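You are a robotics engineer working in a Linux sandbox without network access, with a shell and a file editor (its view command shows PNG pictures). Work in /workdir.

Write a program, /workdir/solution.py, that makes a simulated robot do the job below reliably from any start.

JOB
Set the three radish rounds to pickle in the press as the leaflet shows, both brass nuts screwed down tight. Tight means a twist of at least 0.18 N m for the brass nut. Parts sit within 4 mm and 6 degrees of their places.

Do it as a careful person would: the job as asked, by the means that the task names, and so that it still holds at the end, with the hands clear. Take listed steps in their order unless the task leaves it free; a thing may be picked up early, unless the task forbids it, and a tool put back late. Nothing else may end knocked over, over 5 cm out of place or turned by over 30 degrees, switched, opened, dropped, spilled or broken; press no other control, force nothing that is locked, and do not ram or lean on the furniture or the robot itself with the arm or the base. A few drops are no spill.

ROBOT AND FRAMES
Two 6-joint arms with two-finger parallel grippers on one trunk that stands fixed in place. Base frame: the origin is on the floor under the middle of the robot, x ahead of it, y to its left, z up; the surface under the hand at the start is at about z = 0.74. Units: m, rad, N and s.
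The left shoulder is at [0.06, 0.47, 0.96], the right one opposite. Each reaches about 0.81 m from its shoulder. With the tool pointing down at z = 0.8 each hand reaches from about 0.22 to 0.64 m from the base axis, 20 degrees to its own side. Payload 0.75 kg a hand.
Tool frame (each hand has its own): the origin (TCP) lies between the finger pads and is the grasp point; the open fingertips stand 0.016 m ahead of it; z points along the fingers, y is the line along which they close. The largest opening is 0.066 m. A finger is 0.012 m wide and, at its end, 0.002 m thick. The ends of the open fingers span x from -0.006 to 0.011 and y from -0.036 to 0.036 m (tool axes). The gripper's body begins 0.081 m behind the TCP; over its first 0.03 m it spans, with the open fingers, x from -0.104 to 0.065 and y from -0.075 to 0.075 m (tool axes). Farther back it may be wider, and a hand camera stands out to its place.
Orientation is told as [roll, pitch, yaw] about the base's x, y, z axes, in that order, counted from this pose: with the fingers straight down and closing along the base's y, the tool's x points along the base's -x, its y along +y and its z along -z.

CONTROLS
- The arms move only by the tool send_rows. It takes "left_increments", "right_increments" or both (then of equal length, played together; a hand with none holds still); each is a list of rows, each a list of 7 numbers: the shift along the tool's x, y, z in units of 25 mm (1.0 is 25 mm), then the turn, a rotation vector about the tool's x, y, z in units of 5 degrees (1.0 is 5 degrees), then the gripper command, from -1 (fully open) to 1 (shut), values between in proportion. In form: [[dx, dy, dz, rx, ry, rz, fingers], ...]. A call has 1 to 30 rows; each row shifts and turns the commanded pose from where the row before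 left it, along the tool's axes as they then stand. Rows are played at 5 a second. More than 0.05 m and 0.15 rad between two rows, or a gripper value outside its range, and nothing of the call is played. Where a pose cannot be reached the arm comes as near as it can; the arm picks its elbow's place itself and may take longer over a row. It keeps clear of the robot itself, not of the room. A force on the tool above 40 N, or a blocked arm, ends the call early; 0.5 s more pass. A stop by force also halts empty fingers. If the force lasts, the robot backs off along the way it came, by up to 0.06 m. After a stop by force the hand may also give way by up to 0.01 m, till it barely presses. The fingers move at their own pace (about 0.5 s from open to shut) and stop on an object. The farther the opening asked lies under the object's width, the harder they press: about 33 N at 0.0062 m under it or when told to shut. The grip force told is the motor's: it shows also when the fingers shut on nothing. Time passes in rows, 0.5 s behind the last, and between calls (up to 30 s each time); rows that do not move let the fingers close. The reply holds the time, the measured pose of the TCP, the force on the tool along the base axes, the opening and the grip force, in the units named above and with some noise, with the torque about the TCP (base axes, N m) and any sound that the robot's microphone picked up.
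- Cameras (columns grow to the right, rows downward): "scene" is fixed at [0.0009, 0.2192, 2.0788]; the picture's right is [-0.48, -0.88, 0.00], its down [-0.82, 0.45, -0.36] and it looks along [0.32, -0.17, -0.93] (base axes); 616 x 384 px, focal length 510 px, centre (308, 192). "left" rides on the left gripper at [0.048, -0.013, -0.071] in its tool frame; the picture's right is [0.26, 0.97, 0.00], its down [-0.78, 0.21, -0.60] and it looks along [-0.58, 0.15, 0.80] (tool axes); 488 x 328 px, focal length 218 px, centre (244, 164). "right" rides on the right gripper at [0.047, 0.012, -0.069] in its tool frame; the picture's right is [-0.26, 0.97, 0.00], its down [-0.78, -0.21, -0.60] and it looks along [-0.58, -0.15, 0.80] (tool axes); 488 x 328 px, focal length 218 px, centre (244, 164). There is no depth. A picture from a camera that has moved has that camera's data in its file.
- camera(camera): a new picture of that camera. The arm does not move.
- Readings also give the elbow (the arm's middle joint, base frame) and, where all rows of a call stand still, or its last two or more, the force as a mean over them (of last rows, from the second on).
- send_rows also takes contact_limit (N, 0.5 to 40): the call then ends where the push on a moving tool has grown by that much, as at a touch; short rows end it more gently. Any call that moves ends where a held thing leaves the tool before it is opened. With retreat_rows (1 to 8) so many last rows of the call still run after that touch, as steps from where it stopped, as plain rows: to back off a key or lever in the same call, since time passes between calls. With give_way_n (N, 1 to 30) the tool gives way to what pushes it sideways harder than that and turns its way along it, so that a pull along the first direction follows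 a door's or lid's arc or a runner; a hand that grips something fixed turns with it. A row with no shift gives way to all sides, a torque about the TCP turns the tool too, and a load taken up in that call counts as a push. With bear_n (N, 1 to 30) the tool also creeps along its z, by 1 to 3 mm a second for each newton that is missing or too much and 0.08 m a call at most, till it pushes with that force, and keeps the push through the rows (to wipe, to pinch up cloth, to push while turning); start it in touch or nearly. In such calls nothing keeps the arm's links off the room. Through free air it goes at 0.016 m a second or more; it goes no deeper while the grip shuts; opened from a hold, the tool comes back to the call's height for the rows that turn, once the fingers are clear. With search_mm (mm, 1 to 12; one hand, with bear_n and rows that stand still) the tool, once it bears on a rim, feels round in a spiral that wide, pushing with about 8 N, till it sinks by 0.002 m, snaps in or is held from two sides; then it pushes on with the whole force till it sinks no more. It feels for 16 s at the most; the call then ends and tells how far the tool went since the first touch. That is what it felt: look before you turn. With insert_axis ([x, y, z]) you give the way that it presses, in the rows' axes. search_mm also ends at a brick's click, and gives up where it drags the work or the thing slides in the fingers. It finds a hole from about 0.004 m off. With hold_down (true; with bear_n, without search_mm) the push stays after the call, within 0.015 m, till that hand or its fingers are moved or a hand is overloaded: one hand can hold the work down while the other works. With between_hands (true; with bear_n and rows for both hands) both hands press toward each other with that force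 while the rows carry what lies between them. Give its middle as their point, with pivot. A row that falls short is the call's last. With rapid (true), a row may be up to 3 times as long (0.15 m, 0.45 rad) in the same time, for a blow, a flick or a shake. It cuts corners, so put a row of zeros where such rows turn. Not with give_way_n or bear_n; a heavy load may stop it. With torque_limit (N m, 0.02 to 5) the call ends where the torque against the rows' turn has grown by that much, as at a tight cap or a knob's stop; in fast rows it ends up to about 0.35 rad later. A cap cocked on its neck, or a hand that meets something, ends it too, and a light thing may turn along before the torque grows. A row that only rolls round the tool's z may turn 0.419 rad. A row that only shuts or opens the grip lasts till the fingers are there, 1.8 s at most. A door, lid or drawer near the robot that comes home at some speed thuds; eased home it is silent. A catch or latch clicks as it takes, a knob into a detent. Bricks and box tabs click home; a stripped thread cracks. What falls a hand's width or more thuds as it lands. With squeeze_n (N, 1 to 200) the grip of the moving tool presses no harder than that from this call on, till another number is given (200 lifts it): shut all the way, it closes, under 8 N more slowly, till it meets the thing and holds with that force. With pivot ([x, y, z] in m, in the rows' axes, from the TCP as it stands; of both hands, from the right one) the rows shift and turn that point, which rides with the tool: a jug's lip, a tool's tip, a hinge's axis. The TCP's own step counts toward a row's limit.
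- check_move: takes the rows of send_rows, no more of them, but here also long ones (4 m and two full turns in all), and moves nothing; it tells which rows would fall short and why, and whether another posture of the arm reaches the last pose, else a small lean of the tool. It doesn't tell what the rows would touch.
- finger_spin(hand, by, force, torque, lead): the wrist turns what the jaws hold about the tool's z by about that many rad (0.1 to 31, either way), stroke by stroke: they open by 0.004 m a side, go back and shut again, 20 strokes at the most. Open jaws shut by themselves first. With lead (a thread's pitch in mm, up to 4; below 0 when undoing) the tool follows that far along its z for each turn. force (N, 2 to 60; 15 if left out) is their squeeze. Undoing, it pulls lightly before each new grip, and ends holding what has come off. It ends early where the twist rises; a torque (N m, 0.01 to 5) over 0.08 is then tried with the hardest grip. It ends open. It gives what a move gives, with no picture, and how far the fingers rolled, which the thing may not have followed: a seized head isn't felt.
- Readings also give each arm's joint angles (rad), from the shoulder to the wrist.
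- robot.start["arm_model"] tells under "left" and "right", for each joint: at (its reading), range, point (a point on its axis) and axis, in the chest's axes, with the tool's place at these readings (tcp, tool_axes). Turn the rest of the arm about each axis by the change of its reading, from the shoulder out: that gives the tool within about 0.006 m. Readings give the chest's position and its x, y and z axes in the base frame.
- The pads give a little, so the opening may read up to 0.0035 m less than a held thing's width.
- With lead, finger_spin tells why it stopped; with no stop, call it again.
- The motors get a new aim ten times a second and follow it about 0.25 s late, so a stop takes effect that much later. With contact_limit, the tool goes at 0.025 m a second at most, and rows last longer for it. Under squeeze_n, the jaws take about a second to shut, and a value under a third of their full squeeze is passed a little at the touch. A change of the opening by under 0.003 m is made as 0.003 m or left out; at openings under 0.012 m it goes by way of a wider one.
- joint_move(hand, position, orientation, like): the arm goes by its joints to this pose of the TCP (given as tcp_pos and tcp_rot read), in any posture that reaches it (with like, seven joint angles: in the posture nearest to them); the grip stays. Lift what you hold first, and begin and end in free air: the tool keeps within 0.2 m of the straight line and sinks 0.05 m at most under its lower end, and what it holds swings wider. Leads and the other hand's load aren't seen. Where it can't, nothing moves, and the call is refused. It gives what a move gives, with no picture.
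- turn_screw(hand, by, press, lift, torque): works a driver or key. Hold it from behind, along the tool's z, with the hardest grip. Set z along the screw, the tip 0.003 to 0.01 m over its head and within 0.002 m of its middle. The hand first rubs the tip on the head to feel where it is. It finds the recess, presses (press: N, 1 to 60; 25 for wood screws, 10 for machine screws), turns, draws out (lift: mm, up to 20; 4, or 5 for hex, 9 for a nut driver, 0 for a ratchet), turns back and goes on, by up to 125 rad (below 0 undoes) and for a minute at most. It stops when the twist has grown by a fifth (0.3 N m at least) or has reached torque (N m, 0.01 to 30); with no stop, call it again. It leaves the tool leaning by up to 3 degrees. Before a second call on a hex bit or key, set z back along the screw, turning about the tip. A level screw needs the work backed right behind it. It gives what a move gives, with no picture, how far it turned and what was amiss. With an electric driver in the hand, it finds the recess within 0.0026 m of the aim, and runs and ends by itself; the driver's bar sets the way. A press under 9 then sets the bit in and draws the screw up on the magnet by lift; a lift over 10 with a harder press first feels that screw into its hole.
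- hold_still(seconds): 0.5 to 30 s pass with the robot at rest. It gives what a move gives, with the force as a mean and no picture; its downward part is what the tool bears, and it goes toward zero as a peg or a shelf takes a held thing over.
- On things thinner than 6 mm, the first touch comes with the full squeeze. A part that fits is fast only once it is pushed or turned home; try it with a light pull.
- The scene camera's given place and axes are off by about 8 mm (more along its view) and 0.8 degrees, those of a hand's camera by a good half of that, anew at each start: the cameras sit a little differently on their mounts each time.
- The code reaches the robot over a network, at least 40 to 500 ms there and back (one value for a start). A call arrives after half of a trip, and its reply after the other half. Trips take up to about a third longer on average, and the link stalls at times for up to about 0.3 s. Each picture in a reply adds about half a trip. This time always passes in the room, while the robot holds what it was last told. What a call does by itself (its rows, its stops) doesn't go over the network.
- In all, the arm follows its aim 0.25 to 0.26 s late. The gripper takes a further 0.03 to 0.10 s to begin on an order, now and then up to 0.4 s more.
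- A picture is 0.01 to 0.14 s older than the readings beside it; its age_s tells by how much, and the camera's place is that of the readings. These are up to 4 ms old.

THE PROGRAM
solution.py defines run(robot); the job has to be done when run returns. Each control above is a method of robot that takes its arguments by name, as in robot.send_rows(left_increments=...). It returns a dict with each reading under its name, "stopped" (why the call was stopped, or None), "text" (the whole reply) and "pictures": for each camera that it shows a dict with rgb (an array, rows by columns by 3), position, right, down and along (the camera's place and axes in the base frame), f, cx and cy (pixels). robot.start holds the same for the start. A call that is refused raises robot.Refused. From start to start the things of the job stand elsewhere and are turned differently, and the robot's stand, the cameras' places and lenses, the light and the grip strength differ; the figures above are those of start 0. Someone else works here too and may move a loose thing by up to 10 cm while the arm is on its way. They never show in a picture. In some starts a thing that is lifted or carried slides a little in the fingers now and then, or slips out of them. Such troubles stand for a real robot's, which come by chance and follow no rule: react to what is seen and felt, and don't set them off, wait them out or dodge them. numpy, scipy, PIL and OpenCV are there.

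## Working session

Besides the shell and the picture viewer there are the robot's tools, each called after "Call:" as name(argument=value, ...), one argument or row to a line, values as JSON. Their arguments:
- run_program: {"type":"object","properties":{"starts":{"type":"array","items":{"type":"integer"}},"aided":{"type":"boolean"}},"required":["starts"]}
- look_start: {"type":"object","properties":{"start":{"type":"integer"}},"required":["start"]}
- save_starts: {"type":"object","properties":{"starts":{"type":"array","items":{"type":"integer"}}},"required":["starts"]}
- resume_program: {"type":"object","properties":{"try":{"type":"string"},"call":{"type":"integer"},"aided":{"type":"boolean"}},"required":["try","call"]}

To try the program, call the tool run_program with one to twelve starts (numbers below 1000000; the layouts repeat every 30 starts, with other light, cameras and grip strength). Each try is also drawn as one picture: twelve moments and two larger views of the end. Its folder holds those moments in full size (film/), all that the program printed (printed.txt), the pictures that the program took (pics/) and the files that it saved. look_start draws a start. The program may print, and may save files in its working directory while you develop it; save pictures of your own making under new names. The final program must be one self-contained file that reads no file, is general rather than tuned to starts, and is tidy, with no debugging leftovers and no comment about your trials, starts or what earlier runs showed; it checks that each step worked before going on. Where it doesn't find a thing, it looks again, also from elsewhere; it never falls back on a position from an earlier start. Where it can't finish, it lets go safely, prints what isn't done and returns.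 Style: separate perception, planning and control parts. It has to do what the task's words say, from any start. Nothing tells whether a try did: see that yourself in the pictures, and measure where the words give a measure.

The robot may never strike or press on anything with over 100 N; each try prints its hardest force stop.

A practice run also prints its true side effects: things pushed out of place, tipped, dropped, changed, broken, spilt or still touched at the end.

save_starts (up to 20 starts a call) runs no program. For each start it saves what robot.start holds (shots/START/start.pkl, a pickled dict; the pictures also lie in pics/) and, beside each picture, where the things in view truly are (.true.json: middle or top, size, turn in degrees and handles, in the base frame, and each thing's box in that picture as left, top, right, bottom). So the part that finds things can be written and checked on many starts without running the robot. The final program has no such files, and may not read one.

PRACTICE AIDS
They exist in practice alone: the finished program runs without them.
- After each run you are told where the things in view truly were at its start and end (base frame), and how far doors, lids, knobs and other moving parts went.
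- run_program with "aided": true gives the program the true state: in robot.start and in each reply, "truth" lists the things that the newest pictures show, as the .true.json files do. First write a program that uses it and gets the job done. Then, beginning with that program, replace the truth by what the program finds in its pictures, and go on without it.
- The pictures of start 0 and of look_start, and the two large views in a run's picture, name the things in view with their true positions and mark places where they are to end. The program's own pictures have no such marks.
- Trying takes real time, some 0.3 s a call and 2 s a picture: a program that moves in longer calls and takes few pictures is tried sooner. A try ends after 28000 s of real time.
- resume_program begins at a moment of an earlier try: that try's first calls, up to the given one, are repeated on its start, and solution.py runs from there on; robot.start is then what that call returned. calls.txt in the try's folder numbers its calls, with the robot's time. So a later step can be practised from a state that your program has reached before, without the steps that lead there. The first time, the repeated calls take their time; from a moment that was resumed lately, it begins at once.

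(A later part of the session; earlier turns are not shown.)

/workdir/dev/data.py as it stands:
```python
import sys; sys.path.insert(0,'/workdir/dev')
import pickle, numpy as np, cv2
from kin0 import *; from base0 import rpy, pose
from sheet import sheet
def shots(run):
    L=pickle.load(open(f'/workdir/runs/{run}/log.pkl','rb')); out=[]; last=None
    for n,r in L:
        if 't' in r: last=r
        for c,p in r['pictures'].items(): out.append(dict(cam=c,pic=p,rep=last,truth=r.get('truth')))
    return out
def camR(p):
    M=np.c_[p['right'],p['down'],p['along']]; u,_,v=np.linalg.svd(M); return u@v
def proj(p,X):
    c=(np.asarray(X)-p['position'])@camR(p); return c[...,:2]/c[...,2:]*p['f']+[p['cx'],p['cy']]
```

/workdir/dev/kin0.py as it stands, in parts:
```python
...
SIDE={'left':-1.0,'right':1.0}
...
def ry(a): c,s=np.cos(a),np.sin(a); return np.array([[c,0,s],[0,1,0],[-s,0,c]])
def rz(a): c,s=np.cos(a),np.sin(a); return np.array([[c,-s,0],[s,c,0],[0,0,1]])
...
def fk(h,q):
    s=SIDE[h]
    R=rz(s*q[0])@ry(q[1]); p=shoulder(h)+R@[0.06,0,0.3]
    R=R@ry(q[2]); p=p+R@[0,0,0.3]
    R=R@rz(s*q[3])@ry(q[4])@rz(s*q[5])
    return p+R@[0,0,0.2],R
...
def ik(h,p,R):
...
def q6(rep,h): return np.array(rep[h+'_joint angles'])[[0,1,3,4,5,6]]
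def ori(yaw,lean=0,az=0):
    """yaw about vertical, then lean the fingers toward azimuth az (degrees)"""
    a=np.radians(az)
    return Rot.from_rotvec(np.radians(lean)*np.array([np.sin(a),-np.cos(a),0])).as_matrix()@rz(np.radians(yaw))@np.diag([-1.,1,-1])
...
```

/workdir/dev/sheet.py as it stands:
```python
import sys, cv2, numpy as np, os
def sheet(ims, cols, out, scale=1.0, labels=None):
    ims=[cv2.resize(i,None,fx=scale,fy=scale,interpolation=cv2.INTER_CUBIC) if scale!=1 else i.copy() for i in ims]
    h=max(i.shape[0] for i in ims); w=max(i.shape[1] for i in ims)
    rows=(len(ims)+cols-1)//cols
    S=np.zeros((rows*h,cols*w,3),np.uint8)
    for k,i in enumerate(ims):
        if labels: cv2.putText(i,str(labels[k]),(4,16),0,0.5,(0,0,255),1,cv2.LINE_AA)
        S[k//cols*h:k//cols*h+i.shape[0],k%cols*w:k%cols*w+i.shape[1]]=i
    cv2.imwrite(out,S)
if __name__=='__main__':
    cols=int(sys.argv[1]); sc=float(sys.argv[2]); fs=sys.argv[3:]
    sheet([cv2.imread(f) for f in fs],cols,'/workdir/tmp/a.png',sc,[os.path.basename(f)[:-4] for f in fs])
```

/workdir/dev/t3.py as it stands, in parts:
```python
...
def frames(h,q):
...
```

```bash
cd /workdir/dev && cat > t4.py <<'EOF'
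exec(open('t3.py').read().split("for h in ('right','left'):")[0])
def pred(o,x,dq=0):
    h=o['h']; q=q6(o['rep'],h)
    p0,R0_=fk(h,q); pc=R0_.T@(o['pic']['position']-p0); Rc=R0_.T@camR(o['pic'])
    p,R=fk(h,q+x[:6]+dq)
    return p+R@(pc+x[6:9]),R@Rot.from_rotvec(x[9:12]).as_matrix()@Rc
def obs(o,x):
    T=rz(x[15]); return T@(o['p']-pt)+pt+x[12:15],T@o['R']
def err(o,x,dq=0):
    p,R=pred(o,x,dq); p1,R1=obs(o,x); return np.r_[p1-p,Rot.from_matrix(R1@R.T).as_rotvec()]
W=np.array([1,1,1,.15,.15,.15])/0.001
for h in ('right','left'):
    D=[o for o in O if o['h']==h and o['sd'][:3].max()<0.0008]
    lam=np.r_[[1/.05]*6,[1/.005]*3,[1/.01]*3,[1/.0005]*3,1/.005]
    x=least_squares(lambda x:np.concatenate([err(o,x)*W for o in D]+[x*lam]),np.zeros(16),loss='soft_l1',x_scale=0.01).x
    print(h,'off',np.degrees(x[:6]),'mount',x[6:9]*1e3,np.degrees(x[9:12]),'tub',x[12:15]*1e3,np.degrees(x[15]))
    for o in D[:26]:
        e=err(o,x); dq=least_squares(lambda d:err(o,x,d)*W,np.zeros(6)).x
        q=q6(o['rep'],h); A,P,R=frames(h,q); com=P[5]+R@[-0.01,0,0.08]; tau=np.array([A[j]@np.cross(com-P[j],[0,0,-1]) for j in range(6)])
        print(np.round(e[:3]*1e3,1),'dq',np.degrees(dq),'tau',tau[3:]*100,'dir',np.sign(o['hist'][-1]-o['hist'][-2]).astype(int))
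EOF
python3 t4.py 006_start7
```

```text
right off [-1.15  0.5  -0.77  1.83  2.64 -0.76] mount [-2.68 -4.43 -2.36] [0.13 0.25 0.01] tub [-0.03  0.09 -0.09] -1.996997812432162
[ 1.3 -0.6  1.5] dq [-0.31  0.02 -0.41  0.87  0.63 -1.07] tau [ 0.2   3.81 -0.41] dir [ 1  1 -1 -1 -1 -1]
[-1.6  1.8 -0.5] dq [ 0.39  0.   -0.09 -0.77 -0.02  0.7 ] tau [-1.64  2.22  0.36] dir [-1  1 -1  1  1  1]
[1.3 0.2 2.9] dq [-0.15  0.36 -1.15  0.24  1.04 -0.05] tau [0.45 1.91 0.07] dir [ 1  1 -1 -1  1 -1]
[-0.7 -0.1  0.1] dq [ 0.04  0.03 -0.05 -0.05  0.29  0.08] tau [-2.24  2.64  0.25] dir [-1 -1  1  1 -1 -1]
[-0.4  0.1 -0.1] dq [ 0.02  0.04 -0.02  0.05  0.18  0.01] tau [-2.62  2.77  0.33] dir [-1 -1  1  1 -1 -1]
[-1.2  2.1  2. ] dq [ 0.39  0.1  -0.65 -1.02  0.66  1.36] tau [-2.57  2.93  0.3 ] dir [ 0  0  0 -1 -1 -1]
[-0.6 -0.   0.9] dq [ 0.02  0.   -0.14  0.02  0.44  0.1 ] tau [-2.14  2.35  0.21] dir [ 0 -1 -1 -1  1  1]
[ -7.9  20.4 -11.8] dq [ 2.53  3.6  -4.3  -3.27  2.8   4.1 ] tau [-1.78  1.92  0.07] dir [-1  1 -1 -1  1 -1]
[-0.4  0.8  2.1] dq [ 0.2  -0.56  0.47 -0.45 -0.79  0.2 ] tau [-0.22  1.52  0.05] dir [ 1 -1  1 -1 -1  1]
[-0.8  0.2 -1.9] dq [ 0.04 -0.13  0.62  0.19 -0.58  0.04] tau [-2.42  0.73 -0.28] dir [-1 -1 -1  1 -1 -1]
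[ 0.3 -0.5  0.3] dq [-0.23  0.   -0.13  0.79  0.47 -0.79] tau [-1.44  3.18 -0.37] dir [ 1 -1  1 -1 -1  1]
[ 0.3 -0.3  0.6] dq [-0.19  0.   -0.18  0.64  0.53 -0.66] tau [-1.63  3.43 -0.39] dir [ 0 -1  1  1 -1  1]
[ 0.2 -0.1  0.5] dq [-0.19  0.04 -0.23  0.67  0.55 -0.61] tau [-1.82  2.63 -0.31] dir [-1 -1 -1  1  1 -1]
[ 0.8 -0.5  0.1] dq [-0.32  0.02 -0.14  0.94  0.36 -1.02] tau [-1.11  3.12 -0.35] dir [ 1  1 -1 -1 -1  1]
[ 0.7 -1.7  2.8] dq [-0.31 -0.26  0.01  0.58  0.24 -0.53] tau [0.66 0.9  0.02] dir [-1  1 -1 -1  1  1]
[-1.6  0.6 -0. ] dq [ 0.28 -0.56  1.19 -0.7  -1.12  0.49] tau [-1.11  3.62 -0.45] dir [-1  1 -1  1 -1 -1]
[-1.4  0.3  0.1] dq [ 0.24 -0.53  1.11 -0.7  -0.99  0.45] tau [-0.94  3.73 -0.47] dir [ 0  1 -1 -1 -1 -1]
[-1.3  0.5  0.3] dq [ 0.26 -0.48  1.01 -0.81 -0.89  0.57] tau [-0.34  3.62 -0.45] dir [ 1  1 -1 -1  1  1]
[-1.3 -0.  -0.1] dq [ 0.21 -0.5   1.1  -0.77 -1.03  0.67] tau [-0.12  3.92 -0.49] dir [ 1 -1  1 -1 -1 -1]
[1.7 1.  1.9] dq [-0.1   0.64 -1.51  0.02  1.05  0.27] tau [-1.75  2.52  0.13] dir [ 1 -1  1  1  1  1]
[1.3 0.7 3.3] dq [-0.12  0.76 -2.01  0.27  1.46  0.02] tau [0.47 0.99 0.05] dir [ 1  1 -1 -1  1  1]
[-2.8 -0.1 -0.6] dq [ 0.3  -1.34  2.65 -0.68 -1.77  0.61] tau [-0.11  2.21 -0.08] dir [-1  1 -1 -1 -1 -1]
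[ 0.8 -0.6 -1.5] dq [-0.18 -0.03  0.36  0.45 -0.54 -0.56] tau [-1.44  2.96  0.02] dir [ 1 -1  1  1 -1 -1]
[ 0.9 -0.5 -0.8] dq [-0.23  0.08  0.02  0.67 -0.05 -0.68] tau [-1.16  3.27 -0.02] dir [ 1 -1  1 -1 -1  1]
[-0.2 -0.1 -0.7] dq [ 0.06 -0.14  0.38 -0.19 -0.49 -0.05] tau [-1.54  3.26  0.02] dir [-1  1 -1  1  1 -1]
[ 1.2 -0.6 -1. ] dq [-0.24  0.02  0.16  0.58 -0.34 -0.61] tau [-1.08  2.95 -0.02] dir [ 1  1 -1 -1  1  1]
left off [-1.9   0.32 -0.13  5.78 -0.45  4.76] mount [-5.52 -2.29 -3.85] [ 0.01  0.03 -0.05] tub [ 2.69 -3.7  -0.24] -0.0026895153337827744
[ 0.3  1.9 -2.1] dq [-0.26 -0.21  0.98 -0.   -1.71 -0.04] tau [ 0.95  2.48 -0.14] dir [ 0 -1  1 -1 -1  1]
[-0.2 -2.2  0.1] dq [ 0.24  0.5  -0.99 -0.35  0.84  0.49] tau [-0.41  1.46  0.18] dir [-1 -1  1  1 -1  1]
[ 1.1  0.4 -2.3] dq [-0.19  0.3   0.05  0.56 -0.15 -0.92] tau [-3.44  0.64 -0.25] dir [-1 -1  1  1 -1 -1]
[0.6 1.4 0.8] dq [-0.23 -0.14  0.09  0.31  0.04 -0.34] tau [ 1.02  1.83 -0.05] dir [ 1  1 -1 -1  1  1]
[0.6 1.6 0.7] dq [-0.28 -0.12  0.11  0.44  0.03 -0.46] tau [ 0.81  1.82 -0.04] dir [-1 -1  1  1 -1 -1]
[ 0.6 -0.8  0. ] dq [ 0.08  0.39 -0.66 -0.27  0.61  0.14] tau [ 0.85  1.57 -0.04] dir [ 0  1 -1  1  1  1]
[ 1.1 -1.5  0.6] dq [ 0.13  0.63 -1.19 -0.39  1.12  0.32] tau [ 1.16  1.99 -0.07] dir [ 1  1  1 -1 -1 -1]
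[-0.3 -3.2  2.9] dq [ 0.29  0.48 -1.3  -0.19  1.46  0.67] tau [ 0.92  1.94 -0.28] dir [ 1 -1  1 -1 -1 -1]
[-1.8  2.  -1.9] dq [-0.05 -1.15  2.54  0.22 -2.4  -0.31] tau [-1.04  1.15 -0.19] dir [-1  1 -1  1  1 -1]
[ 0.3  1.  -1.3] dq [-0.07 -0.29  0.75 -0.12 -0.72 -0.18] tau [-0.6   0.94 -0.01] dir [-1  1 -1 -1  1  1]
[-1.4  0.  -1.4] dq [ 0.17 -0.39  0.92 -0.34 -1.04  0.07] tau [0.18 2.04 0.18] dir [ 1 -1  1  1 -1  1]
[-1.3 -0.2 -1.1] dq [ 0.19 -0.34  0.76 -0.33 -0.92  0.12] tau [0.16 2.04 0.18] dir [ 1 -1  1  1 -1  1]
[-1.5 -0.6 -1.6] dq [ 0.29 -0.32  0.81 -0.65 -1.05  0.5 ] tau [0.57 2.62 0.19] dir [ 0 -1  1 -1 -1 -1]
[-0.7 -0.7 -0.6] dq [ 0.17  0.02  0.01 -0.33 -0.04  0.22] tau [0.53 1.44 0.09] dir [ 1  1 -1  1  1  1]
[-1.7 -0.2 -2. ] dq [ 0.31 -0.54  1.28 -0.91 -1.39  0.85] tau [ 0.86  2.45 -0.05] dir [ 1  1  0 -1 -1 -1]
[ 0.8 -0.8  0.4] dq [ 0.02  0.59 -1.18 -0.12  1.    0.16] tau [0.74 0.8  0.02] dir [ 1  1 -1  1  1  1]
[-1.1 -2.5  1.7] dq [ 0.59  0.07 -0.62 -1.53  0.96  1.97] tau [0.59 4.33 0.25] dir [-1 -1  1 -1 -1 -1]
[-0.2  0.9  0. ] dq [-0.08 -0.29  0.56  0.13 -0.44 -0.3 ] tau [1.04 0.62 0.09] dir [ 1  1 -1  1  1  1]
[0.7 1.5 0.6] dq [-0.25 -0.26  0.44  0.39 -0.33 -0.38] tau [1.54 0.29 0.07] dir [ 1  1  1 -1  1  1]
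[-0.2  0.3 -0.2] dq [-0.01 -0.18  0.37  0.   -0.3  -0.2 ] tau [0.63 0.29 0.04] dir [-1  1 -1  1  1 -1]
[-0.1  0.1  0.1] dq [-0.   -0.18  0.35  0.02 -0.39 -0.16] tau [0.88 0.68 0.1 ] dir [ 1 -1  1 -1 -1  1]
[-0.6 -1.5  2.8] dq [ 0.22  0.09 -0.67 -0.3   0.83  0.8 ] tau [-2.19  1.39 -0.01] dir [-1 -1  1  1  1 -1]
[-0.2 -0.3  2.4] dq [ 0.02  0.02 -0.47 -0.01  0.75  0.35] tau [-2.18  0.93  0.04] dir [-1  1 -1 -1  1  1]
[-0.3 -2.3  3.7] dq [ 0.28  0.24 -1.1  -0.53  1.17  1.3 ] tau [-2.47  1.71 -0.06] dir [ 1  0  1  1 -1 -1]
[-0.3 -0.9  2.8] dq [ 0.08  0.04 -0.59 -0.09  0.81  0.57] tau [-2.34  0.86  0.02] dir [-1  1 -1 -1  1 -1]
[-1.5 -0.8 -1.4] dq [ 0.3  -0.53  1.12 -0.65 -1.24  0.26] tau [-0.48  2.67  0.09] dir [-1  1 -1  1  1  1]
```

```bash
cd /workdir/dev && cat > t5.py <<'EOF'
exec(open('t4.py').read().split("W=np.array([1,1,1,.15")[0])
from scipy.sparse import lil_matrix
for h in ('right','left'):
    D=[o for o in O if o['h']==h and o['sd'][:3].max()<0.0008]
    def pix(o,d,k):
        R=Rot.from_rotvec(d[3:]).as_matrix()@o['R']; c=(o['P']-o['p']-d[:3])@R; u=c[:,:2]/c[:,2:]
        u=u*(1+k[0]+k[3]*(u**2).sum(1)[:,None])*218+[243.5+k[1]*100,163.5+k[2]*100]
        return ((u-o['q'])*o['n']).sum(1)/0.15
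    n=len(D); Sp=lil_matrix((sum(len(o['q']) for o in D),4+6*n)); a=0
    for j,o in enumerate(D): Sp[a:a+len(o['q']),:4]=1; Sp[a:a+len(o['q']),4+6*j:10+6*j]=1; a+=len(o['q'])
    f=lambda x:np.concatenate([pix(o,x[4+6*j:10+6*j],x[:4]) for j,o in enumerate(D)])
    x=np.zeros(4+6*n); r0=f(x)
    for it in range(6):
        r=f(x); J=np.zeros((len(r),len(x)))
        for k in range(4): d=np.zeros_like(x); d[k]=1e-6; J[:,k]=(f(x+d)-r)/1e-6
        for k in range(6):
            d=np.zeros_like(x); d[4+k::6]=1e-6; J[:,4+k::6]=((f(x+d)-r)/1e-6)[:,None]*Sp[:,4+k::6].toarray()
        w=1/(1+r*r); x-=np.linalg.solve(J.T@(J*w[:,None]),J.T@(w*r))
    print(h,'f%% %.2f cx %.2f cy %.2f k1 %.4f'%(x[0]*100,x[1]*100,x[2]*100,x[3]),np.median(abs(r0)),np.median(abs(f(x))))
    for j,o in enumerate(D): o['p2']=o['p']+x[4+6*j:7+6*j]; o['R2']=Rot.from_rotvec(x[7+6*j:10+6*j]).as_matrix()@o['R']
    for key in ('','2'):
      D=[o for o in D if np.linalg.norm(o['p']-o['pic']['position'])<0.03 and o['sd'][:3].max()<0.0007]
      Y=np.array([np.r_[o['p'+key]-o['pic']['position'],Rot.from_matrix(o['R'+key]@camR(o['pic']).T).as_rotvec()] for o in D])
      xs=least_squares(lambda x:np.concatenate([(lambda p,R:np.r_[o['p'+key]-p,0.15*Rot.from_matrix(o['R'+key]@R.T).as_rotvec()])(*pred(o,x))*1e3 for o in D]+[x/0.05]),np.zeros(12),loss='soft_l1').x
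      Y=np.array([(lambda p,R:np.r_[o['p'+key]-p,Rot.from_matrix(o['R'+key]@R.T).as_rotvec()])(*pred(o,xs)) for o in D])
      def design(o,terms):
        q=q6(o['rep'],h)+xs[:6]; A,P,R=frames(h,q); c=o['pic']['position']
        J=np.r_[np.cross(A,c-P).T,A.T]; Z=np.zeros((3,3))
        cols=[J,np.block([[R,Z],[Z,R]]),np.array([[1,0,0,0,0,0],[0,1,0,0,0,0],[0,0,1,0,0,0],[*np.cross([0,0,1],c-pt),0,0,1]]).T*0.1]
        if 'base' in terms: cols.append(np.r_[np.cross(np.eye(3),c-P[0]).T,np.eye(3)]); cols.append(np.r_[np.eye(3),Z])
        if 'dh' in terms:
            s=SIDE[h]; Rs=[rz(s*q[0])]; Rs+=[Rs[-1]@ry(q[1])]; Rs+=[Rs[-1]@ry(q[2])]; Rs+=[Rs[-1]@rz(s*q[3])]; Rs+=[Rs[-1]@ry(q[4])]
            for k,Rk in enumerate(Rs): cols.append(np.r_[np.cross(Rk.T,c-P[k+1]).T,Rk]); cols.append(np.r_[Rk,Z]*0.3)
        tip=P[5]+R[:,2]*0.08; tau=np.array([A[j]@np.cross(tip-P[j],[0,0,-1.]) for j in range(6)])
        if 'sag' in terms: cols.append((J*tau)[:,1:5]*[1,1,10,10])
        if 'gain' in terms: cols.append(J*q)
        for m in (1,2,3):
            if f'sin{m}' in terms: cols.append(J*np.sin(m*q)); cols.append(J*np.cos(m*q))
        return np.hstack(cols)
      W=np.array([1,1,1,.15,.15,.15])*1e3
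      for terms in ([],['sag'],['base'],['dh','base'],['gain'],['sin1'],['sin2'],['sin3'],['sin1','sin2'],['dh','base','sin1','sin2','sag']):
        X=np.array([design(o,terms) for o in D]); n=X.shape[2]; w=np.ones(len(D))
        for it in range(5):
            x=np.linalg.lstsq(np.r_[(X*W[:,None]*w[:,None,None]).reshape(-1,n),np.eye(n)*0.4/0.03],np.r_[(Y*W*w[:,None]).ravel(),np.zeros(n)],rcond=None)[0]
            E=Y-X@x; w=1/np.sqrt(1+((E*W)**2).mean(1))
        print(h,key,len(D),terms,n,'res mm',np.median(abs(E[:,:3]),0)*1.48e3,'deg',np.degrees(np.median(abs(E[:,3:]),0))*1.48)
EOF
python3 t5.py 006_start7
```

```text
right f% -0.64 cx 0.45 cy -0.80 k1 0.0031 0.5424577585660133 0.47312884621240864
right  37 [] 16 res mm [1.19 0.58 1.07] deg [0.23 0.43 0.18]
right  37 ['sag'] 20 res mm [1.18 0.61 1.02] deg [0.25 0.45 0.18]
right  37 ['base'] 22 res mm [0.88 0.65 0.95] deg [0.29 0.39 0.11]
right  37 ['dh', 'base'] 52 res mm [0.89 0.67 0.97] deg [0.34 0.32 0.08]
right  37 ['gain'] 22 res mm [0.73 0.93 0.9 ] deg [0.24 0.38 0.28]
right  37 ['sin1'] 28 res mm [0.76 0.84 0.88] deg [0.27 0.41 0.17]
right  37 ['sin2'] 28 res mm [0.69 0.83 0.89] deg [0.28 0.42 0.2 ]
right  37 ['sin3'] 28 res mm [0.68 0.89 0.87] deg [0.27 0.41 0.28]
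right  37 ['sin1', 'sin2'] 40 res mm [0.7  0.87 0.86] deg [0.28 0.42 0.27]
right  37 ['dh', 'base', 'sin1', 'sin2', 'sag'] 80 res mm [0.69 0.53 0.7 ] deg [0.24 0.18 0.07]
right 2 37 [] 16 res mm [1.19 0.55 1.14] deg [0.23 0.47 0.15]
right 2 37 ['sag'] 20 res mm [1.26 0.54 1.07] deg [0.27 0.49 0.14]
right 2 37 ['base'] 22 res mm [0.95 0.69 1.21] deg [0.31 0.4  0.11]
right 2 37 ['dh', 'base'] 52 res mm [0.81 0.64 0.96] deg [0.34 0.32 0.1 ]
right 2 37 ['gain'] 22 res mm [0.7  0.72 0.99] deg [0.23 0.39 0.26]
right 2 37 ['sin1'] 28 res mm [0.64 0.72 0.94] deg [0.26 0.44 0.25]
right 2 37 ['sin2'] 28 res mm [0.63 0.71 0.92] deg [0.26 0.42 0.25]
right 2 37 ['sin3'] 28 res mm [0.61 0.7  0.95] deg [0.24 0.42 0.3 ]
right 2 37 ['sin1', 'sin2'] 40 res mm [0.59 0.73 0.93] deg [0.28 0.41 0.28]
right 2 37 ['dh', 'base', 'sin1', 'sin2', 'sag'] 80 res mm [0.53 0.51 0.81] deg [0.24 0.16 0.07]
left f% -1.89 cx -0.54 cy -2.28 k1 0.0005 0.704513147042867 0.5946310854381902
left  26 [] 16 res mm [0.84 1.45 1.24] deg [0.3  0.39 0.13]
left  26 ['sag'] 20 res mm [0.78 1.28 1.25] deg [0.41 0.41 0.11]
left  26 ['base'] 22 res mm [0.79 1.46 1.11] deg [0.3  0.4  0.14]
left  26 ['dh', 'base'] 52 res mm [0.64 1.16 0.66] deg [0.28 0.43 0.14]
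left  26 ['gain'] 22 res mm [0.66 1.46 0.96] deg [0.37 0.35 0.08]
left  26 ['sin1'] 28 res mm [0.66 1.52 0.98] deg [0.36 0.34 0.13]
left  26 ['sin2'] 28 res mm [0.77 1.47 1.08] deg [0.35 0.32 0.18]
left  26 ['sin3'] 28 res mm [0.75 1.44 1.16] deg [0.35 0.32 0.18]
left  26 ['sin1', 'sin2'] 40 res mm [0.6  1.53 1.11] deg [0.34 0.34 0.13]
left  26 ['dh', 'base', 'sin1', 'sin2', 'sag'] 80 res mm [0.53 0.96 0.56] deg [0.4  0.25 0.17]
left 2 26 [] 16 res mm [0.85 1.08 1.04] deg [0.33 0.35 0.12]
left 2 26 ['sag'] 20 res mm [0.87 1.12 0.94] deg [0.32 0.37 0.12]
left 2 26 ['base'] 22 res mm [0.82 1.06 0.91] deg [0.29 0.34 0.14]
left 2 26 ['dh', 'base'] 52 res mm [0.61 0.87 0.73] deg [0.4  0.32 0.13]
left 2 26 ['gain'] 22 res mm [0.63 1.03 0.97] deg [0.25 0.38 0.13]
left 2 26 ['sin1'] 28 res mm [0.62 1.08 1.01] deg [0.27 0.37 0.15]
left 2 26 ['sin2'] 28 res mm [0.76 1.12 1.01] deg [0.32 0.35 0.19]
left 2 26 ['sin3'] 28 res mm [0.86 1.08 1.05] deg [0.3  0.37 0.13]
left 2 26 ['sin1', 'sin2'] 40 res mm [0.56 1.13 0.91] deg [0.31 0.39 0.15]
left 2 26 ['dh', 'base', 'sin1', 'sin2', 'sag'] 80 res mm [0.6  0.82 0.69] deg [0.33 0.27 0.12]
```

```bash
cd /workdir/dev && cat > t6.py <<'EOF'
exec(open('t4.py').read().split("W=np.array([1,1,1,.15")[0])
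for h in ('right','left'):
  D=[o for o in O if o['h']==h and o['sd'][:3].max()<0.0008 and np.linalg.norm(o['p']-o['pic']['position'])<0.03]
  for o in D:
      q=q6(o['rep'],h); p0,R0_=fk(h,q); o['qq']=q; o['pc']=R0_.T@(o['pic']['position']-p0); o['Rc']=R0_.T@camR(o['pic'])
      A,P,R=frames(h,q); tip=P[5]+R[:,2]*0.08; o['tau']=np.array([A[j]@np.cross(tip-P[j],[0,0,-1.]) for j in range(6)])
      o['dir']=np.clip((o['hist'][-1]-o['hist'][-2])/0.01,-1,1)
      w=np.r_[o['rep'][h+'_ft_force'],o['rep'][h+'_moment']]; t=np.array(o['rep'][h+'_tcp_pos']); o['mt']=np.r_[np.cross(A,t-P).T,A.T].T@w
  for terms in (['k'],['k','sag'],['k','lash'],['k','gain'],['k','sin'],['k','mt'],['k','sag','lash','sin','mt'],[]):
    def pix(o,x,d):
        dq=x[:6].copy(); q=o['qq']
        if 'sag' in terms: dq+=x[20:26]*o['tau']*[1,1,1,10,10,10]
        if 'lash' in terms: dq+=x[26:32]*o['dir']
        if 'gain' in terms: dq+=x[32:38]*q
        if 'sin' in terms: dq+=x[32:38]*np.sin(q)+x[38:44]*np.cos(q)
        if 'mt' in terms: dq+=x[44:50]*o['mt']
        p,R=fk(h,q+dq); p=p+d[:3]; R=Rot.from_rotvec(d[3:]).as_matrix()@R
        p=p+R@(o['pc']+x[6:9]); R=R@Rot.from_rotvec(x[9:12]).as_matrix()@o['Rc']
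        P=(o['P']-pt)@rz(x[15]).T+pt+x[12:15]; k=x[16:20]*('k' in terms)
        c=(P-p)@R; u=c[:,:2]/c[:,2:]
        u=u*(1+k[0]+k[3]*(u**2).sum(1)[:,None])*218+[243.5+k[1]*100,163.5+k[2]*100]
        return ((u-o['q'])*o['n']).sum(1)/0.4
    N=50; sig=np.r_[[.06]*6,[.005]*3,[.01]*3,[.0005]*3,.005,[.02]*4,[.03]*30]; ds=np.r_[[.0007]*3,[.004]*3]
    x=np.zeros(N); d=np.zeros((len(D),6))
    for it in range(7):
        H=np.diag(1/sig**2); g=x/sig**2; keep=[]
        for o,dd in zip(D,d):
            r=pix(o,x,dd); w=1/(1+(r/(1 if it>2 else 100))**2)
            Jx=np.array([(pix(o,x+1e-6*e,dd)-r)/1e-6 for e in np.eye(N)]).T; Jd=np.array([(pix(o,x,dd+1e-6*e)-r)/1e-6 for e in np.eye(6)]).T
            B=np.linalg.inv(Jd.T@(Jd*w[:,None])+np.diag(1/ds**2)); C=Jx.T@(Jd*w[:,None]); gd=Jd.T@(w*r)+dd/ds**2
            H+=Jx.T@(Jx*w[:,None])-C@B@C.T; g+=Jx.T@(w*r)-C@B@gd; keep.append((B,C,gd))
        st=-np.linalg.solve(H,g); x+=st
        for j,(B,C,gd) in enumerate(keep): d[j]-=B@(gd+C.T@st)
    print(h,terms,'tcp res mm',np.median(abs(d[:,:3]),0)*1480,'deg',np.degrees(np.median(abs(d[:,3:]),0)*1.48),'k',x[16:20]*100)
    if len(terms)!=2: print('   off',np.degrees(x[:6]),'mount',x[6:9]*1e3,np.degrees(x[9:12]))
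    if len(terms)==5: print('   ',np.degrees(x[20:]).reshape(-1,6).round(2).tolist())
EOF
python3 t6.py 006_start7
```

```text
right ['k'] tcp res mm [0.83 0.5  0.86] deg [0.22 0.38 0.14] k [-0.56  0.39 -0.85  0.6 ]
   off [-1.08  0.92 -1.29  1.72  2.86 -1.08] mount [-2.85 -4.58 -2.53] [0.   0.35 0.04]
right ['k', 'sag'] tcp res mm [0.66 0.44 0.92] deg [0.3  0.37 0.13] k [-0.5   0.64 -0.82  0.65]
right ['k', 'lash'] tcp res mm [0.89 0.52 1.07] deg [0.22 0.44 0.15] k [-0.62  0.51 -0.97  0.62]
right ['k', 'gain'] tcp res mm [0.67 0.32 1.34] deg [0.28 0.45 0.14] k [-0.32  0.99 -0.47  0.65]
right ['k', 'sin'] tcp res mm [0.78 0.7  1.58] deg [0.25 0.36 0.17] k [-0.23  0.96 -0.28  0.55]
right ['k', 'mt'] tcp res mm [0.93 0.57 0.92] deg [0.24 0.4  0.14] k [-0.54  0.39 -0.83  0.59]
right ['k', 'sag', 'lash', 'sin', 'mt'] tcp res mm [0.76 0.54 1.78] deg [0.2  0.3  0.19] k [-0.26  0.98 -0.34  0.57]
   off [-0.39  5.68  2.21  0.67  4.55 -1.07] mount [-2.03 -4.82 -6.18] [-0.07  0.15  0.06]
    [[0.0, -3.26, -1.35, 0.6, -1.68, 0.0], [-0.02, 0.04, -0.39, -0.04, 0.09, -0.06], [-1.03, 0.02, -3.29, 0.8, -1.45, 0.06], [0.22, -3.15, -1.97, 0.95, -0.09, -0.03], [-0.02, -0.18, -0.29, -0.1, -0.03, 0.7]]
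right [] tcp res mm [0.82 0.39 0.58] deg [0.24 0.39 0.15] k [0. 0. 0. 0.]
   off [-1.09  0.87 -1.28  1.77  2.89 -1.07] mount [-2.33 -4.58 -3.04] [0.13 0.18 0.05]
left ['k'] tcp res mm [0.37 0.58 0.63] deg [0.26 0.28 0.09] k [-1.47  0.23 -1.72 -0.12]
   off [-2.   -0.2   0.39  5.73 -0.49  4.53] mount [-6.29 -1.4   1.46] [ 0.08  0.2  -0.11]
left ['k', 'sag'] tcp res mm [0.42 0.55 0.7 ] deg [0.26 0.27 0.1 ] k [-1.32  0.15 -1.56 -0.06]
left ['k', 'lash'] tcp res mm [0.47 0.5  0.75] deg [0.25 0.24 0.08] k [-1.45  0.21 -1.7  -0.11]
left ['k', 'gain'] tcp res mm [0.35 0.59 0.67] deg [0.26 0.31 0.09] k [-1.34  0.11 -1.6  -0.04]
left ['k', 'sin'] tcp res mm [0.34 0.51 0.65] deg [0.26 0.32 0.09] k [-1.34  0.1  -1.59 -0.04]
left ['k', 'mt'] tcp res mm [0.48 0.56 0.61] deg [0.25 0.27 0.09] k [-1.46  0.24 -1.71 -0.12]
left ['k', 'sag', 'lash', 'sin', 'mt'] tcp res mm [0.43 0.59 0.75] deg [0.26 0.3  0.07] k [-1.4   0.07 -1.64 -0.04]
   off [-2.04 -1.55  1.17  5.75 -0.07  4.58] mount [-6.49 -1.57  3.49] [ 0.07  0.24 -0.1 ]
    [[0.0, -0.8, 0.18, -1.02, -2.16, 0.0], [-0.01, 0.02, 0.02, -0.01, 0.05, -0.02], [0.5, 0.57, -0.46, -0.85, -0.9, -0.02], [-0.46, 0.94, 0.71, -0.02, 1.64, 0.1], [-0.08, 0.05, -0.07, 0.25, 0.15, -0.44]]
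left [] tcp res mm [0.56 0.63 1.28] deg [0.18 0.25 0.09] k [0. 0. 0. 0.]
   off [-2.02 -0.02  0.32  5.8  -0.53  4.51] mount [-5.04 -2.05 -2.91] [-0.   -0.05 -0.1 ]
```

```bash
cd /workdir && cat > dev/bot1.py <<'EOF'
import pickle
R0 = np.diag([-1., 1., -1.])
def rpy(r): return Rot.from_euler('xyz', r).as_matrix() @ R0
def pose(rep, h): return np.array(rep[h+'_tcp_pos']), rpy(rep[h+'_tcp_rot'])
def rv(R): return Rot.from_matrix(R).as_rotvec()
def ex(v): return Rot.from_rotvec(v).as_matrix()
np.set_printoptions(suppress=True,precision=1,linewidth=200)
LOG=[]
class Bot:
    def __init__(s, robot, off):
        s.r=robot; s.last=robot.start; s.cmd={h:pose(robot.start,h) for h in SIDE}; s.g={'left':-1,'right':-1}
        s.off={h:np.radians(off[h]) for h in SIDE}; s.log('start',robot.start)
        s.goal={h:s.true(h) for h in SIDE}
    def log(s,name,rep):
        rep=dict(rep); rep['cmd']=dict(s.cmd); LOG.append((name,rep))
        if 't' in rep: s.last=rep
    def q(s,h): return ik(h,*pose(s.last,h))
    def true(s,h): return fk(h,s.q(h)+s.off[h])
    def send(s,h,poses,**kw):
        rows=[]
        for p,R in poses:
            p0,Ra=s.cmd[h]; rows.append(list(map(float,np.r_[Ra.T@(p-p0)/0.025,rv(Ra.T@R)/np.radians(5),s.g[h]]))); s.cmd[h]=(p,R)
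        for i in range(0,len(rows),30):
            rep=s.r.send_rows(**{h+'_increments':rows[i:i+30]},**kw); s.log('go '+h,rep)
        s.note(rep); return rep
    def note(s,rep):
        x=[x for x in rep['text'].split('\n') if not any(x.startswith(k) for k in ('left_','right_','chest','t:','left joints','right joints'))]
        if x: print('   >>',x,rep['stopped'])
    def go(s,h,p,R=None,g=None,step=0.035,quiet=False,**kw):
        p0,Ra=s.goal[h]; p=np.array(p,float); R=Ra if R is None else R
        if g is not None: s.g[h]=g
        v=rv(Ra.T@R); n=int(max(1,np.ceil(np.linalg.norm(p-p0)/step),np.ceil(np.linalg.norm(v)/0.13)))
        rep=s.send(h,[fk(h,ik(h,p0+(p-p0)*k/n,Ra@ex(v*k/n))-s.off[h]) for k in range(1,n+1)],**kw)
        s.goal[h]=(p,R)
        if not quiet: s.show(h)
        return rep
    def show(s,h):
        p,R=s.goal[h]; pm,Rm=s.true(h); rep=s.last
        print(h,'t',rep['t'],'at',pm*1e3,'err',(pm-p)*1e3,np.degrees(rv(Rm@R.T)),'F',rep[h+'_ft_force'],'M',rep[h+'_moment'],'op',rep[h+'_opening'])
    def cam(s,c,name=None):
        rep=s.r.camera(camera=c); s.log('cam '+c,rep)
        if name: print('   ',[(t['centre'],t['yaw'],t['tilt']) for t in rep['truth'] if t['name']==name])
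        return rep
    def save(s): pickle.dump(LOG,open('log.pkl','wb'))
OFF7={'right':[-1.08,0.92,-1.29,1.72,2.86,-1.08],'left':[-2.,-0.2,0.39,5.73,-0.49,4.53]}
EOF
cat dev/kin0.py dev/bot1.py > solution.py; cat >> solution.py <<'EOF'
def run(robot):
    b=Bot(robot,OFF7); rng=np.random.default_rng(1)
    try:
        b.go('right',[0.30,-0.40,1.02],ori(0))
        h='left'
        # friction data
        for p,R in (([0.35,0.3,0.95],ori(0)),([0.5,0.05,0.9],ori(-45,22,-45)),([0.5,0.15,0.9],ori(-90)),([0.45,0.3,0.85],ori(-90,20,-20))):
            b.go(h,p,R); q0=ik(h,np.array(p),R)-b.off[h]; q=q0
            for k in range(14):
                q=q0+rng.choice([-1,1],6)*rng.uniform(0.005,0.035,6)*[.7,.7,1,1,1,1]; b.send(h,[fk(h,q)])
            b.go(h,p,R)
        p,R=pose(b.last,h)
        pt=[float(x) for x in b.cmd[h][0]+[0,0,0.01]]; o=[float(x) for x in Rot.from_matrix(b.cmd[h][1]@R0).as_euler('xyz')]
        rep=robot.joint_move(hand=h,position=pt,orientation=o); b.cmd[h]=(np.array(pt),b.cmd[h][1]); b.log('jm',rep); b.note(rep); b.show(h)
        for k in range(6):
            q=q0+(-1)**k*0.03; b.send(h,[fk(h,q)])
        # drag the plate
        R=ori(-25,25,-25); tip=lambda p:np.array(p)-0.016*R[:,2]
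        b.go(h,tip([0.628,0.222,0.80]),R,g=1); b.cam(h,'pressing plate')
        for z in (0.77,0.76,0.755,0.75,0.745,0.74,0.735): b.go(h,tip([0.628,0.222,z]))
        b.cam(h,'pressing plate')
        for k in range(1,7):
            b.go(h,tip([0.628-0.004*k,0.222+0.015*k,0.735]),step=0.008); b.cam(h,'pressing plate')
        b.go(h,b.goal[h][0]+[-0.02,0,0.12],g=1); b.cam(h,'pressing plate')
        # shift the tub
        b.go(h,[0.4877,0.153,0.9],ori(-90),g=-1); b.cam(h,'press tub')
        b.go(h,[0.4877,0.153,0.805],ori(-90)); b.go(h,b.goal[h][0],g=1)
        b.go(h,[0.4877,0.27,0.805],step=0.01); b.cam(h,'press tub')
        b.go(h,b.true(h)[0]); b.go(h,b.goal[h][0],g=-1); b.go(h,b.goal[h][0]+[0,0,0.1]);  b.cam(h,'press tub')
    finally:
        b.save()
EOF
```

```text
(no output)
```

Call:
run_program(
  starts=[7],
  aided=true,
)

```text
start 7: the program crashed; ended at 65 s after 68 calls; force stops 0; side effects: none; picture: runs/007_start7/film.png
truly, at the start (base frame, m): radish round middle [0.344, 0.228, 0.751], turned -60.0 degrees; radish round middle [0.309, 0.087, 0.751], turned 22.0 degrees; radish round middle [0.298, -0.191, 0.751], turned -10.0 degrees; press tub middle [0.484, 0.046, 0.799], turned -92.0 degrees; drain grid middle [0.51, 0.318, 0.751], turned -12.0 degrees; pressing plate middle [0.644, 0.158, 0.76], turned -84.0 degrees; cross bar middle [0.497, -0.12, 0.748], turned 0.0 degrees; brass nut middle [0.612, -0.18, 0.749], turned -70.0 degrees; brass nut middle [0.494, -0.202, 0.749], turned 82.0 degrees; small cutting board middle [0.372, 0.07, 0.743], turned -90.0 degrees; noodle chute middle [0.497, 0.448, 0.764], turned 180.0 degrees; noodle chute middle [0.497, 0.518, 0.764], turned 180.0 degrees;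 thumb nut middle [0.437, -0.43, 0.75], turned -90.0 degrees
truly, at the end (base frame, m): radish round middle [0.344, 0.228, 0.751], turned -60.0 degrees; radish round middle [0.309, 0.087, 0.751], turned 22.0 degrees; radish round middle [0.298, -0.191, 0.751], turned -10.0 degrees; press tub middle [0.484, 0.046, 0.799], turned -92.0 degrees; drain grid middle [0.51, 0.318, 0.751], turned -12.0 degrees; pressing plate middle [0.644, 0.158, 0.76], turned -84.0 degrees; cross bar middle [0.497, -0.12, 0.748], turned 0.0 degrees; brass nut middle [0.612, -0.18, 0.749], turned -70.0 degrees; brass nut middle [0.494, -0.202, 0.749], turned 82.0 degrees; noodle chute middle [0.497, 0.448, 0.764], turned 180.0 degrees; noodle chute middle [0.497, 0.518, 0.764], turned 180.0 degrees; small cutting board middle [0.372, 0.07, 0.743], turned -90.0 degrees; thumb nut middle [0.437, -0.43, 0.75], turned -90.0 degrees; noodle chute middle [0.497, 0.588, 0.764], turned 180.0 degrees; thumb nut middle [0.437, -0.51, 0.75], turned -90.0 degrees; medium post middle [0.457, 0.662, 0.791], turned -90.0 degrees
right t 2.4 at [ 301.  -398.2 1018.7] err [ 1.   1.8 -1.3] [ 0.7  0.2 -0.3] F [3.2, 0.8, 0.7] M [0.0, 0.05, -0.05] op 0.0661
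left t 3.9 at [349.7 296.6 948.6] err [-0.3 -3.4 -1.4] [0.1 0.5 0.2] F [2.4, -1.9, 0.0] M [-0.02, 0.01, 0.05] op 0.0661
left t 16.7 at [352.6 299.8 955.2] err [ 2.6 -0.2  5.2] [-0.8 -0.5  0.2] F [0.8, 0.2, 1.0] M [0.03, 0.06, -0.04] op 0.0661
left t 19.1 at [499.9  53.4 900.3] err [-0.1  3.4  0.3] [0.5 0.3 0.6] F [-2.9, 4.2, -0.2] M [-0.01, -0.02, 0.06] op 0.0661
left t 32.9 at [497.3  47.1 887.7] err [ -2.7  -2.9 -12.3] [ 0.9  0.9 -0.4] F [4.7, -4.5, 0.2] M [0.07, 0.04, -0.08] op 0.0661
left t 35.0 at [497.6 146.2 900.1] err [-2.4 -3.8  0.1] [-0.2  0.3  0.2] F [-4.7, 4.1, -0.4] M [-0.05, -0.03, 0.04] op 0.0661
left t 48.1 at [500.4 153.1 888.1] err [  0.4   3.1 -11.9] [0.9 1.4 0.7] F [0.5, 1.0, -0.5] M [0.07, -0.05, 0.05] op 0.0661
left t 49.8 at [450.2 297.  846.3] err [ 0.2 -3.  -3.7] [ 0.1  0.9 -0.1] F [1.7, -0.7, -1.0] M [-0.02, 0.02, -0.02] op 0.0661
left t 63.1 at [447.7 302.4 845. ] err [-2.3  2.4 -5. ] [0.1 1.1 0.3] F [0.8, -0.4, -0.9] M [0.02, 0.03, -0.03] op 0.0661
left t 64.0 at [444.6 304.4 846. ] err [-5.4  4.4 -4. ] [0.8 1.8 0.2] F [0.3, 1.4, -1.0] M [-0.06, -0.09, -0.07] op 0.0661
Traceback (most recent call last):
  File "solution.py", line 95, in run
    q=q0+(-1)**k*0.03; b.send(h,[fk(h,q)])
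                       ~~~~~~^^^^^^^^^^^^^
  File "solution.py", line 58, in send
    rep=s.r.send_rows(**{h+'_increments':rows[i:i+30]},**kw); s.log('go '+h,rep)
Refused: row 1 steps farther than a row can; nothing moved
```

```bash
cd /workdir; tail -n +10 $(ls -d runs/*|tail -1)/printed.txt | cut -c1-170 | head -32
```

```text
left t 64.0 at [444.6 304.4 846. ] err [-5.4  4.4 -4. ] [0.8 1.8 0.2] F [0.3, 1.4, -1.0] M [-0.06, -0.09, -0.07] op 0.0661
Traceback (most recent call last):
  File "solution.py", line 95, in run
    q=q0+(-1)**k*0.03; b.send(h,[fk(h,q)])
                       ~~~~~~^^^^^^^^^^^^^
  File "solution.py", line 58, in send
    rep=s.r.send_rows(**{h+'_increments':rows[i:i+30]},**kw); s.log('go '+h,rep)
Refused: row 1 steps farther than a row can; nothing moved
```

```bash
cd /workdir; sed -i 's/q=q0+(-1)\*\*k\*0.03;/q=q0+(-1)**k*0.018;/' solution.py
```

```text
(no output)
```

Call:
run_program(
  starts=[7],
  aided=true,
)

```text
start 7: the program crashed; ended at 70 s after 73 calls; force stops 0; side effects: none; picture: runs/008_start7/film.png
truly, at the start (base frame, m): radish round middle [0.344, 0.228, 0.751], turned -60.0 degrees; radish round middle [0.309, 0.087, 0.751], turned 22.0 degrees; radish round middle [0.298, -0.191, 0.751], turned -10.0 degrees; press tub middle [0.484, 0.046, 0.799], turned -92.0 degrees; drain grid middle [0.51, 0.318, 0.751], turned -12.0 degrees; pressing plate middle [0.644, 0.158, 0.76], turned -84.0 degrees; cross bar middle [0.497, -0.12, 0.748], turned 0.0 degrees; brass nut middle [0.612, -0.18, 0.749], turned -70.0 degrees; brass nut middle [0.494, -0.202, 0.749], turned 82.0 degrees; small cutting board middle [0.372, 0.07, 0.743], turned -90.0 degrees; noodle chute middle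 [0.497, 0.448, 0.764], turned 180.0 degrees; noodle chute middle [0.497, 0.518, 0.764], turned 180.0 degrees; thumb nut middle [0.437, -0.43, 0.75], turned -90.0 degrees
truly, at the end (base frame, m): radish round middle [0.344, 0.228, 0.751], turned -60.0 degrees; radish round middle [0.309, 0.087, 0.751], turned 22.0 degrees; radish round middle [0.298, -0.191, 0.751], turned -10.0 degrees; press tub middle [0.484, 0.046, 0.799], turned -92.0 degrees; drain grid middle [0.51, 0.318, 0.751], turned -12.0 degrees; pressing plate middle [0.644, 0.158, 0.76], turned -84.0 degrees; cross bar middle [0.497, -0.12, 0.748], turned 0.0 degrees; brass nut middle [0.612, -0.18, 0.749], turned -70.0 degrees; brass nut middle [0.494, -0.202, 0.749], turned 82.0 degrees; noodle chute middle [0.497, 0.448, 0.764], turned 180.0 degrees; noodle chute middle [0.497, 0.518, 0.764], turned 180.0 degrees; small cutting board middle [0.372, 0.07, 0.743], turned -90.0 degrees; thumb nut middle [0.437, -0.43, 0.75], turned -90.0 degrees; noodle chute middle [0.497, 0.588, 0.764], turned 180.0 degrees; thumb nut middle [0.437, -0.51, 0.75], turned -90.0 degrees; medium post middle [0.457, 0.662, 0.791], turned -90.0 degrees
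right t 2.4 at [ 301.  -398.2 1018.7] err [ 1.   1.8 -1.3] [ 0.7  0.2 -0.3] F [3.2, 0.8, 0.7] M [0.0, 0.05, -0.05] op 0.0661
left t 3.9 at [349.7 296.6 948.6] err [-0.3 -3.4 -1.4] [0.1 0.5 0.2] F [2.4, -1.9, 0.0] M [-0.02, 0.01, 0.05] op 0.0661
left t 16.7 at [352.6 299.8 955.2] err [ 2.6 -0.2  5.2] [-0.8 -0.5  0.2] F [0.8, 0.2, 1.0] M [0.03, 0.06, -0.04] op 0.0661
left t 19.1 at [499.9  53.4 900.3] err [-0.1  3.4  0.3] [0.5 0.3 0.6] F [-2.9, 4.2, -0.2] M [-0.01, -0.02, 0.06] op 0.0661
left t 32.9 at [497.3  47.1 887.7] err [ -2.7  -2.9 -12.3] [ 0.9  0.9 -0.4] F [4.7, -4.5, 0.2] M [0.07, 0.04, -0.08] op 0.0661
left t 35.0 at [497.6 146.2 900.1] err [-2.4 -3.8  0.1] [-0.2  0.3  0.2] F [-4.7, 4.1, -0.4] M [-0.05, -0.03, 0.04] op 0.0661
left t 48.1 at [500.4 153.1 888.1] err [  0.4   3.1 -11.9] [0.9 1.4 0.7] F [0.5, 1.0, -0.5] M [0.07, -0.05, 0.05] op 0.0661
left t 49.8 at [450.2 297.  846.3] err [ 0.2 -3.  -3.7] [ 0.1  0.9 -0.1] F [1.7, -0.7, -1.0] M [-0.02, 0.02, -0.02] op 0.0661
left t 63.1 at [447.7 302.4 845. ] err [-2.3  2.4 -5. ] [0.1 1.1 0.3] F [0.8, -0.4, -0.9] M [0.02, 0.03, -0.03] op 0.0661
left t 64.0 at [444.6 304.4 846. ] err [-5.4  4.4 -4. ] [0.8 1.8 0.2] F [0.3, 1.4, -1.0] M [-0.06, -0.09, -0.07] op 0.0661
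Traceback (most recent call last):
  File "solution.py", line 98, in run
    b.go(h,tip([0.628,0.222,0.80]),R,g=1); b.cam(h,'pressing plate')
    ~~~~^^^^^^^^^^^^^^^^^^^^^^^^^^^^^^^^^
  File "solution.py", line 67, in go
    rep=s.send(h,[fk(h,ik(h,p0+(p-p0)*k/n,Ra@ex(v*k/n))-s.off[h]) for k in range(1,n+1)],**kw)
  File "solution.py", line 58, in send
    rep=s.r.send_rows(**{h+'_increments':rows[i:i+30]},**kw); s.log('go '+h,rep)
Refused: row 1 steps farther than a row can; nothing moved
```

```bash
cd /workdir; tail -n +11 $(ls -d runs/*|tail -1)/printed.txt | cut -c1-170 | head -14; cd dev; cat > t7.py <<'EOF'
from data import *
import sys
np.set_printoptions(suppress=True,precision=1,linewidth=200)
L=pickle.load(open(f'/workdir/runs/{sys.argv[1]}/log.pkl','rb')); h='left'; ql=None; D=[]
for n,r in L:
    if n not in ('go left','jm'): continue
    q=q6(r,h); c=ik(h,*r['cmd'][h])
    if ql is not None: D.append((q,q-ql,c-q))
    ql=q
D=np.array(D)
for a,b in ((0,15),(16,31),(32,47),(48,63),(64,71)):
    print('q',D[a+2,0].round(2).tolist())
    for sg in (1,-1):
        print('  ',sg,' '.join('%6.1f+-%4.1f'%(np.mean(x)*1e3,np.std(x)*1e3) if len(x:=D[a:b,2,j][D[a:b,1,j]*sg>0.003]) else '     -      ' for j in range(6)))
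EOF
python3 t7.py $(ls ../runs|tail -1)
```

```text
Traceback (most recent call last):
  File "solution.py", line 98, in run
    b.go(h,tip([0.628,0.222,0.80]),R,g=1); b.cam(h,'pressing plate')
    ~~~~^^^^^^^^^^^^^^^^^^^^^^^^^^^^^^^^^
  File "solution.py", line 67, in go
    rep=s.send(h,[fk(h,ik(h,p0+(p-p0)*k/n,Ra@ex(v*k/n))-s.off[h]) for k in range(1,n+1)],**kw)
  File "solution.py", line 58, in send
    rep=s.r.send_rows(**{h+'_increments':rows[i:i+30]},**kw); s.log('go '+h,rep)
q [0.57, -0.01, 1.97, -0.13, 1.18, 0.46]
   1    6.5+- 1.4    5.9+- 1.5    8.9+- 2.3   -3.3+- 2.6    3.7+- 3.0    8.7+- 2.6
   -1   -4.6+- 0.8  -12.1+- 1.0   -6.2+- 2.5   -8.1+- 1.6   -1.7+- 3.6   -2.0+- 2.1
q [0.81, 0.73, 1.06, -0.06, 1.01, -0.12]
   1    3.6+- 1.1   -3.4+- 4.8   16.5+- 2.7    3.7+- 1.7   -8.0+- 4.3    4.7+- 4.1
   -1   -6.6+- 0.7  -29.1+- 0.7    2.6+- 3.7   -2.5+- 1.2   -9.9+- 3.5   -5.8+- 2.4
q [0.68, 0.75, 0.94, -0.13, 1.43, -1.03]
   1    4.9+- 1.8   -7.6+- 3.1   21.5+- 6.3    0.4+- 2.1   -5.6+- 4.5    8.1+- 1.3
   -1   -4.4+- 2.2  -32.7+- 0.0    9.3+- 3.9   -4.6+- 3.0  -10.7+- 4.2   -3.8+- 3.3
q [0.45, 0.27, 2.01, -0.17, 0.5, -1.21]
   1    4.5+- 1.9    4.4+- 2.3   12.0+- 1.5  -11.4+- 3.9    0.7+- 3.2   12.5+- 4.1
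   -1   -5.6+- 1.5  -15.0+- 7.6   -2.6+- 1.7  -15.5+- 3.3   -4.2+- 3.4    7.5+- 5.5
q [0.48, 0.28, 2.06, -0.14, 0.53, -1.16]
   1    4.2+- 2.5   -6.1+- 0.0   -1.1+- 1.6    8.2+- 2.1    2.5+- 1.0   -1.3+- 5.1
   -1   -6.5+- 0.9  -27.5+- 2.5  -13.4+- 2.1    3.8+- 3.9   -6.0+- 3.8  -11.3+- 5.7
```

```bash
cd /workdir; python3 - <<'EOF'
s=open('dev/bot1.py').read()
s=s.replace("""            p0,Ra=s.cmd[h]; rows.append(list(map(float,np.r_[Ra.T@(p-p0)/0.025,rv(Ra.T@R)/np.radians(5),s.g[h]]))); s.cmd[h]=(p,R)
""","""            p0,Ra=s.cmd[h]; v=rv(Ra.T@R); n=int(max(1,np.ceil(np.linalg.norm(p-p0)/0.048),np.ceil(np.linalg.norm(v)/0.148)))
            for k in range(n): rows.append(list(map(float,np.r_[(Ra@ex(v*k/n)).T@(p-p0)/n/0.025,v/n/np.radians(5),s.g[h]])))
            s.cmd[h]=(p,R)
""")
open('dev/bot1.py','w').write(s)
t=open('solution.py').read(); t=t[t.index('def run('):]
t=t[:t.index('        # friction data')]+"        b.go(h,[0.45,0.3,0.9],ori(0))\n"+t[t.index('        # drag the plate'):]
open('solution.py','w').write(open('dev/kin0.py').read()+s+t)
EOF
```

```text
(no output)
```

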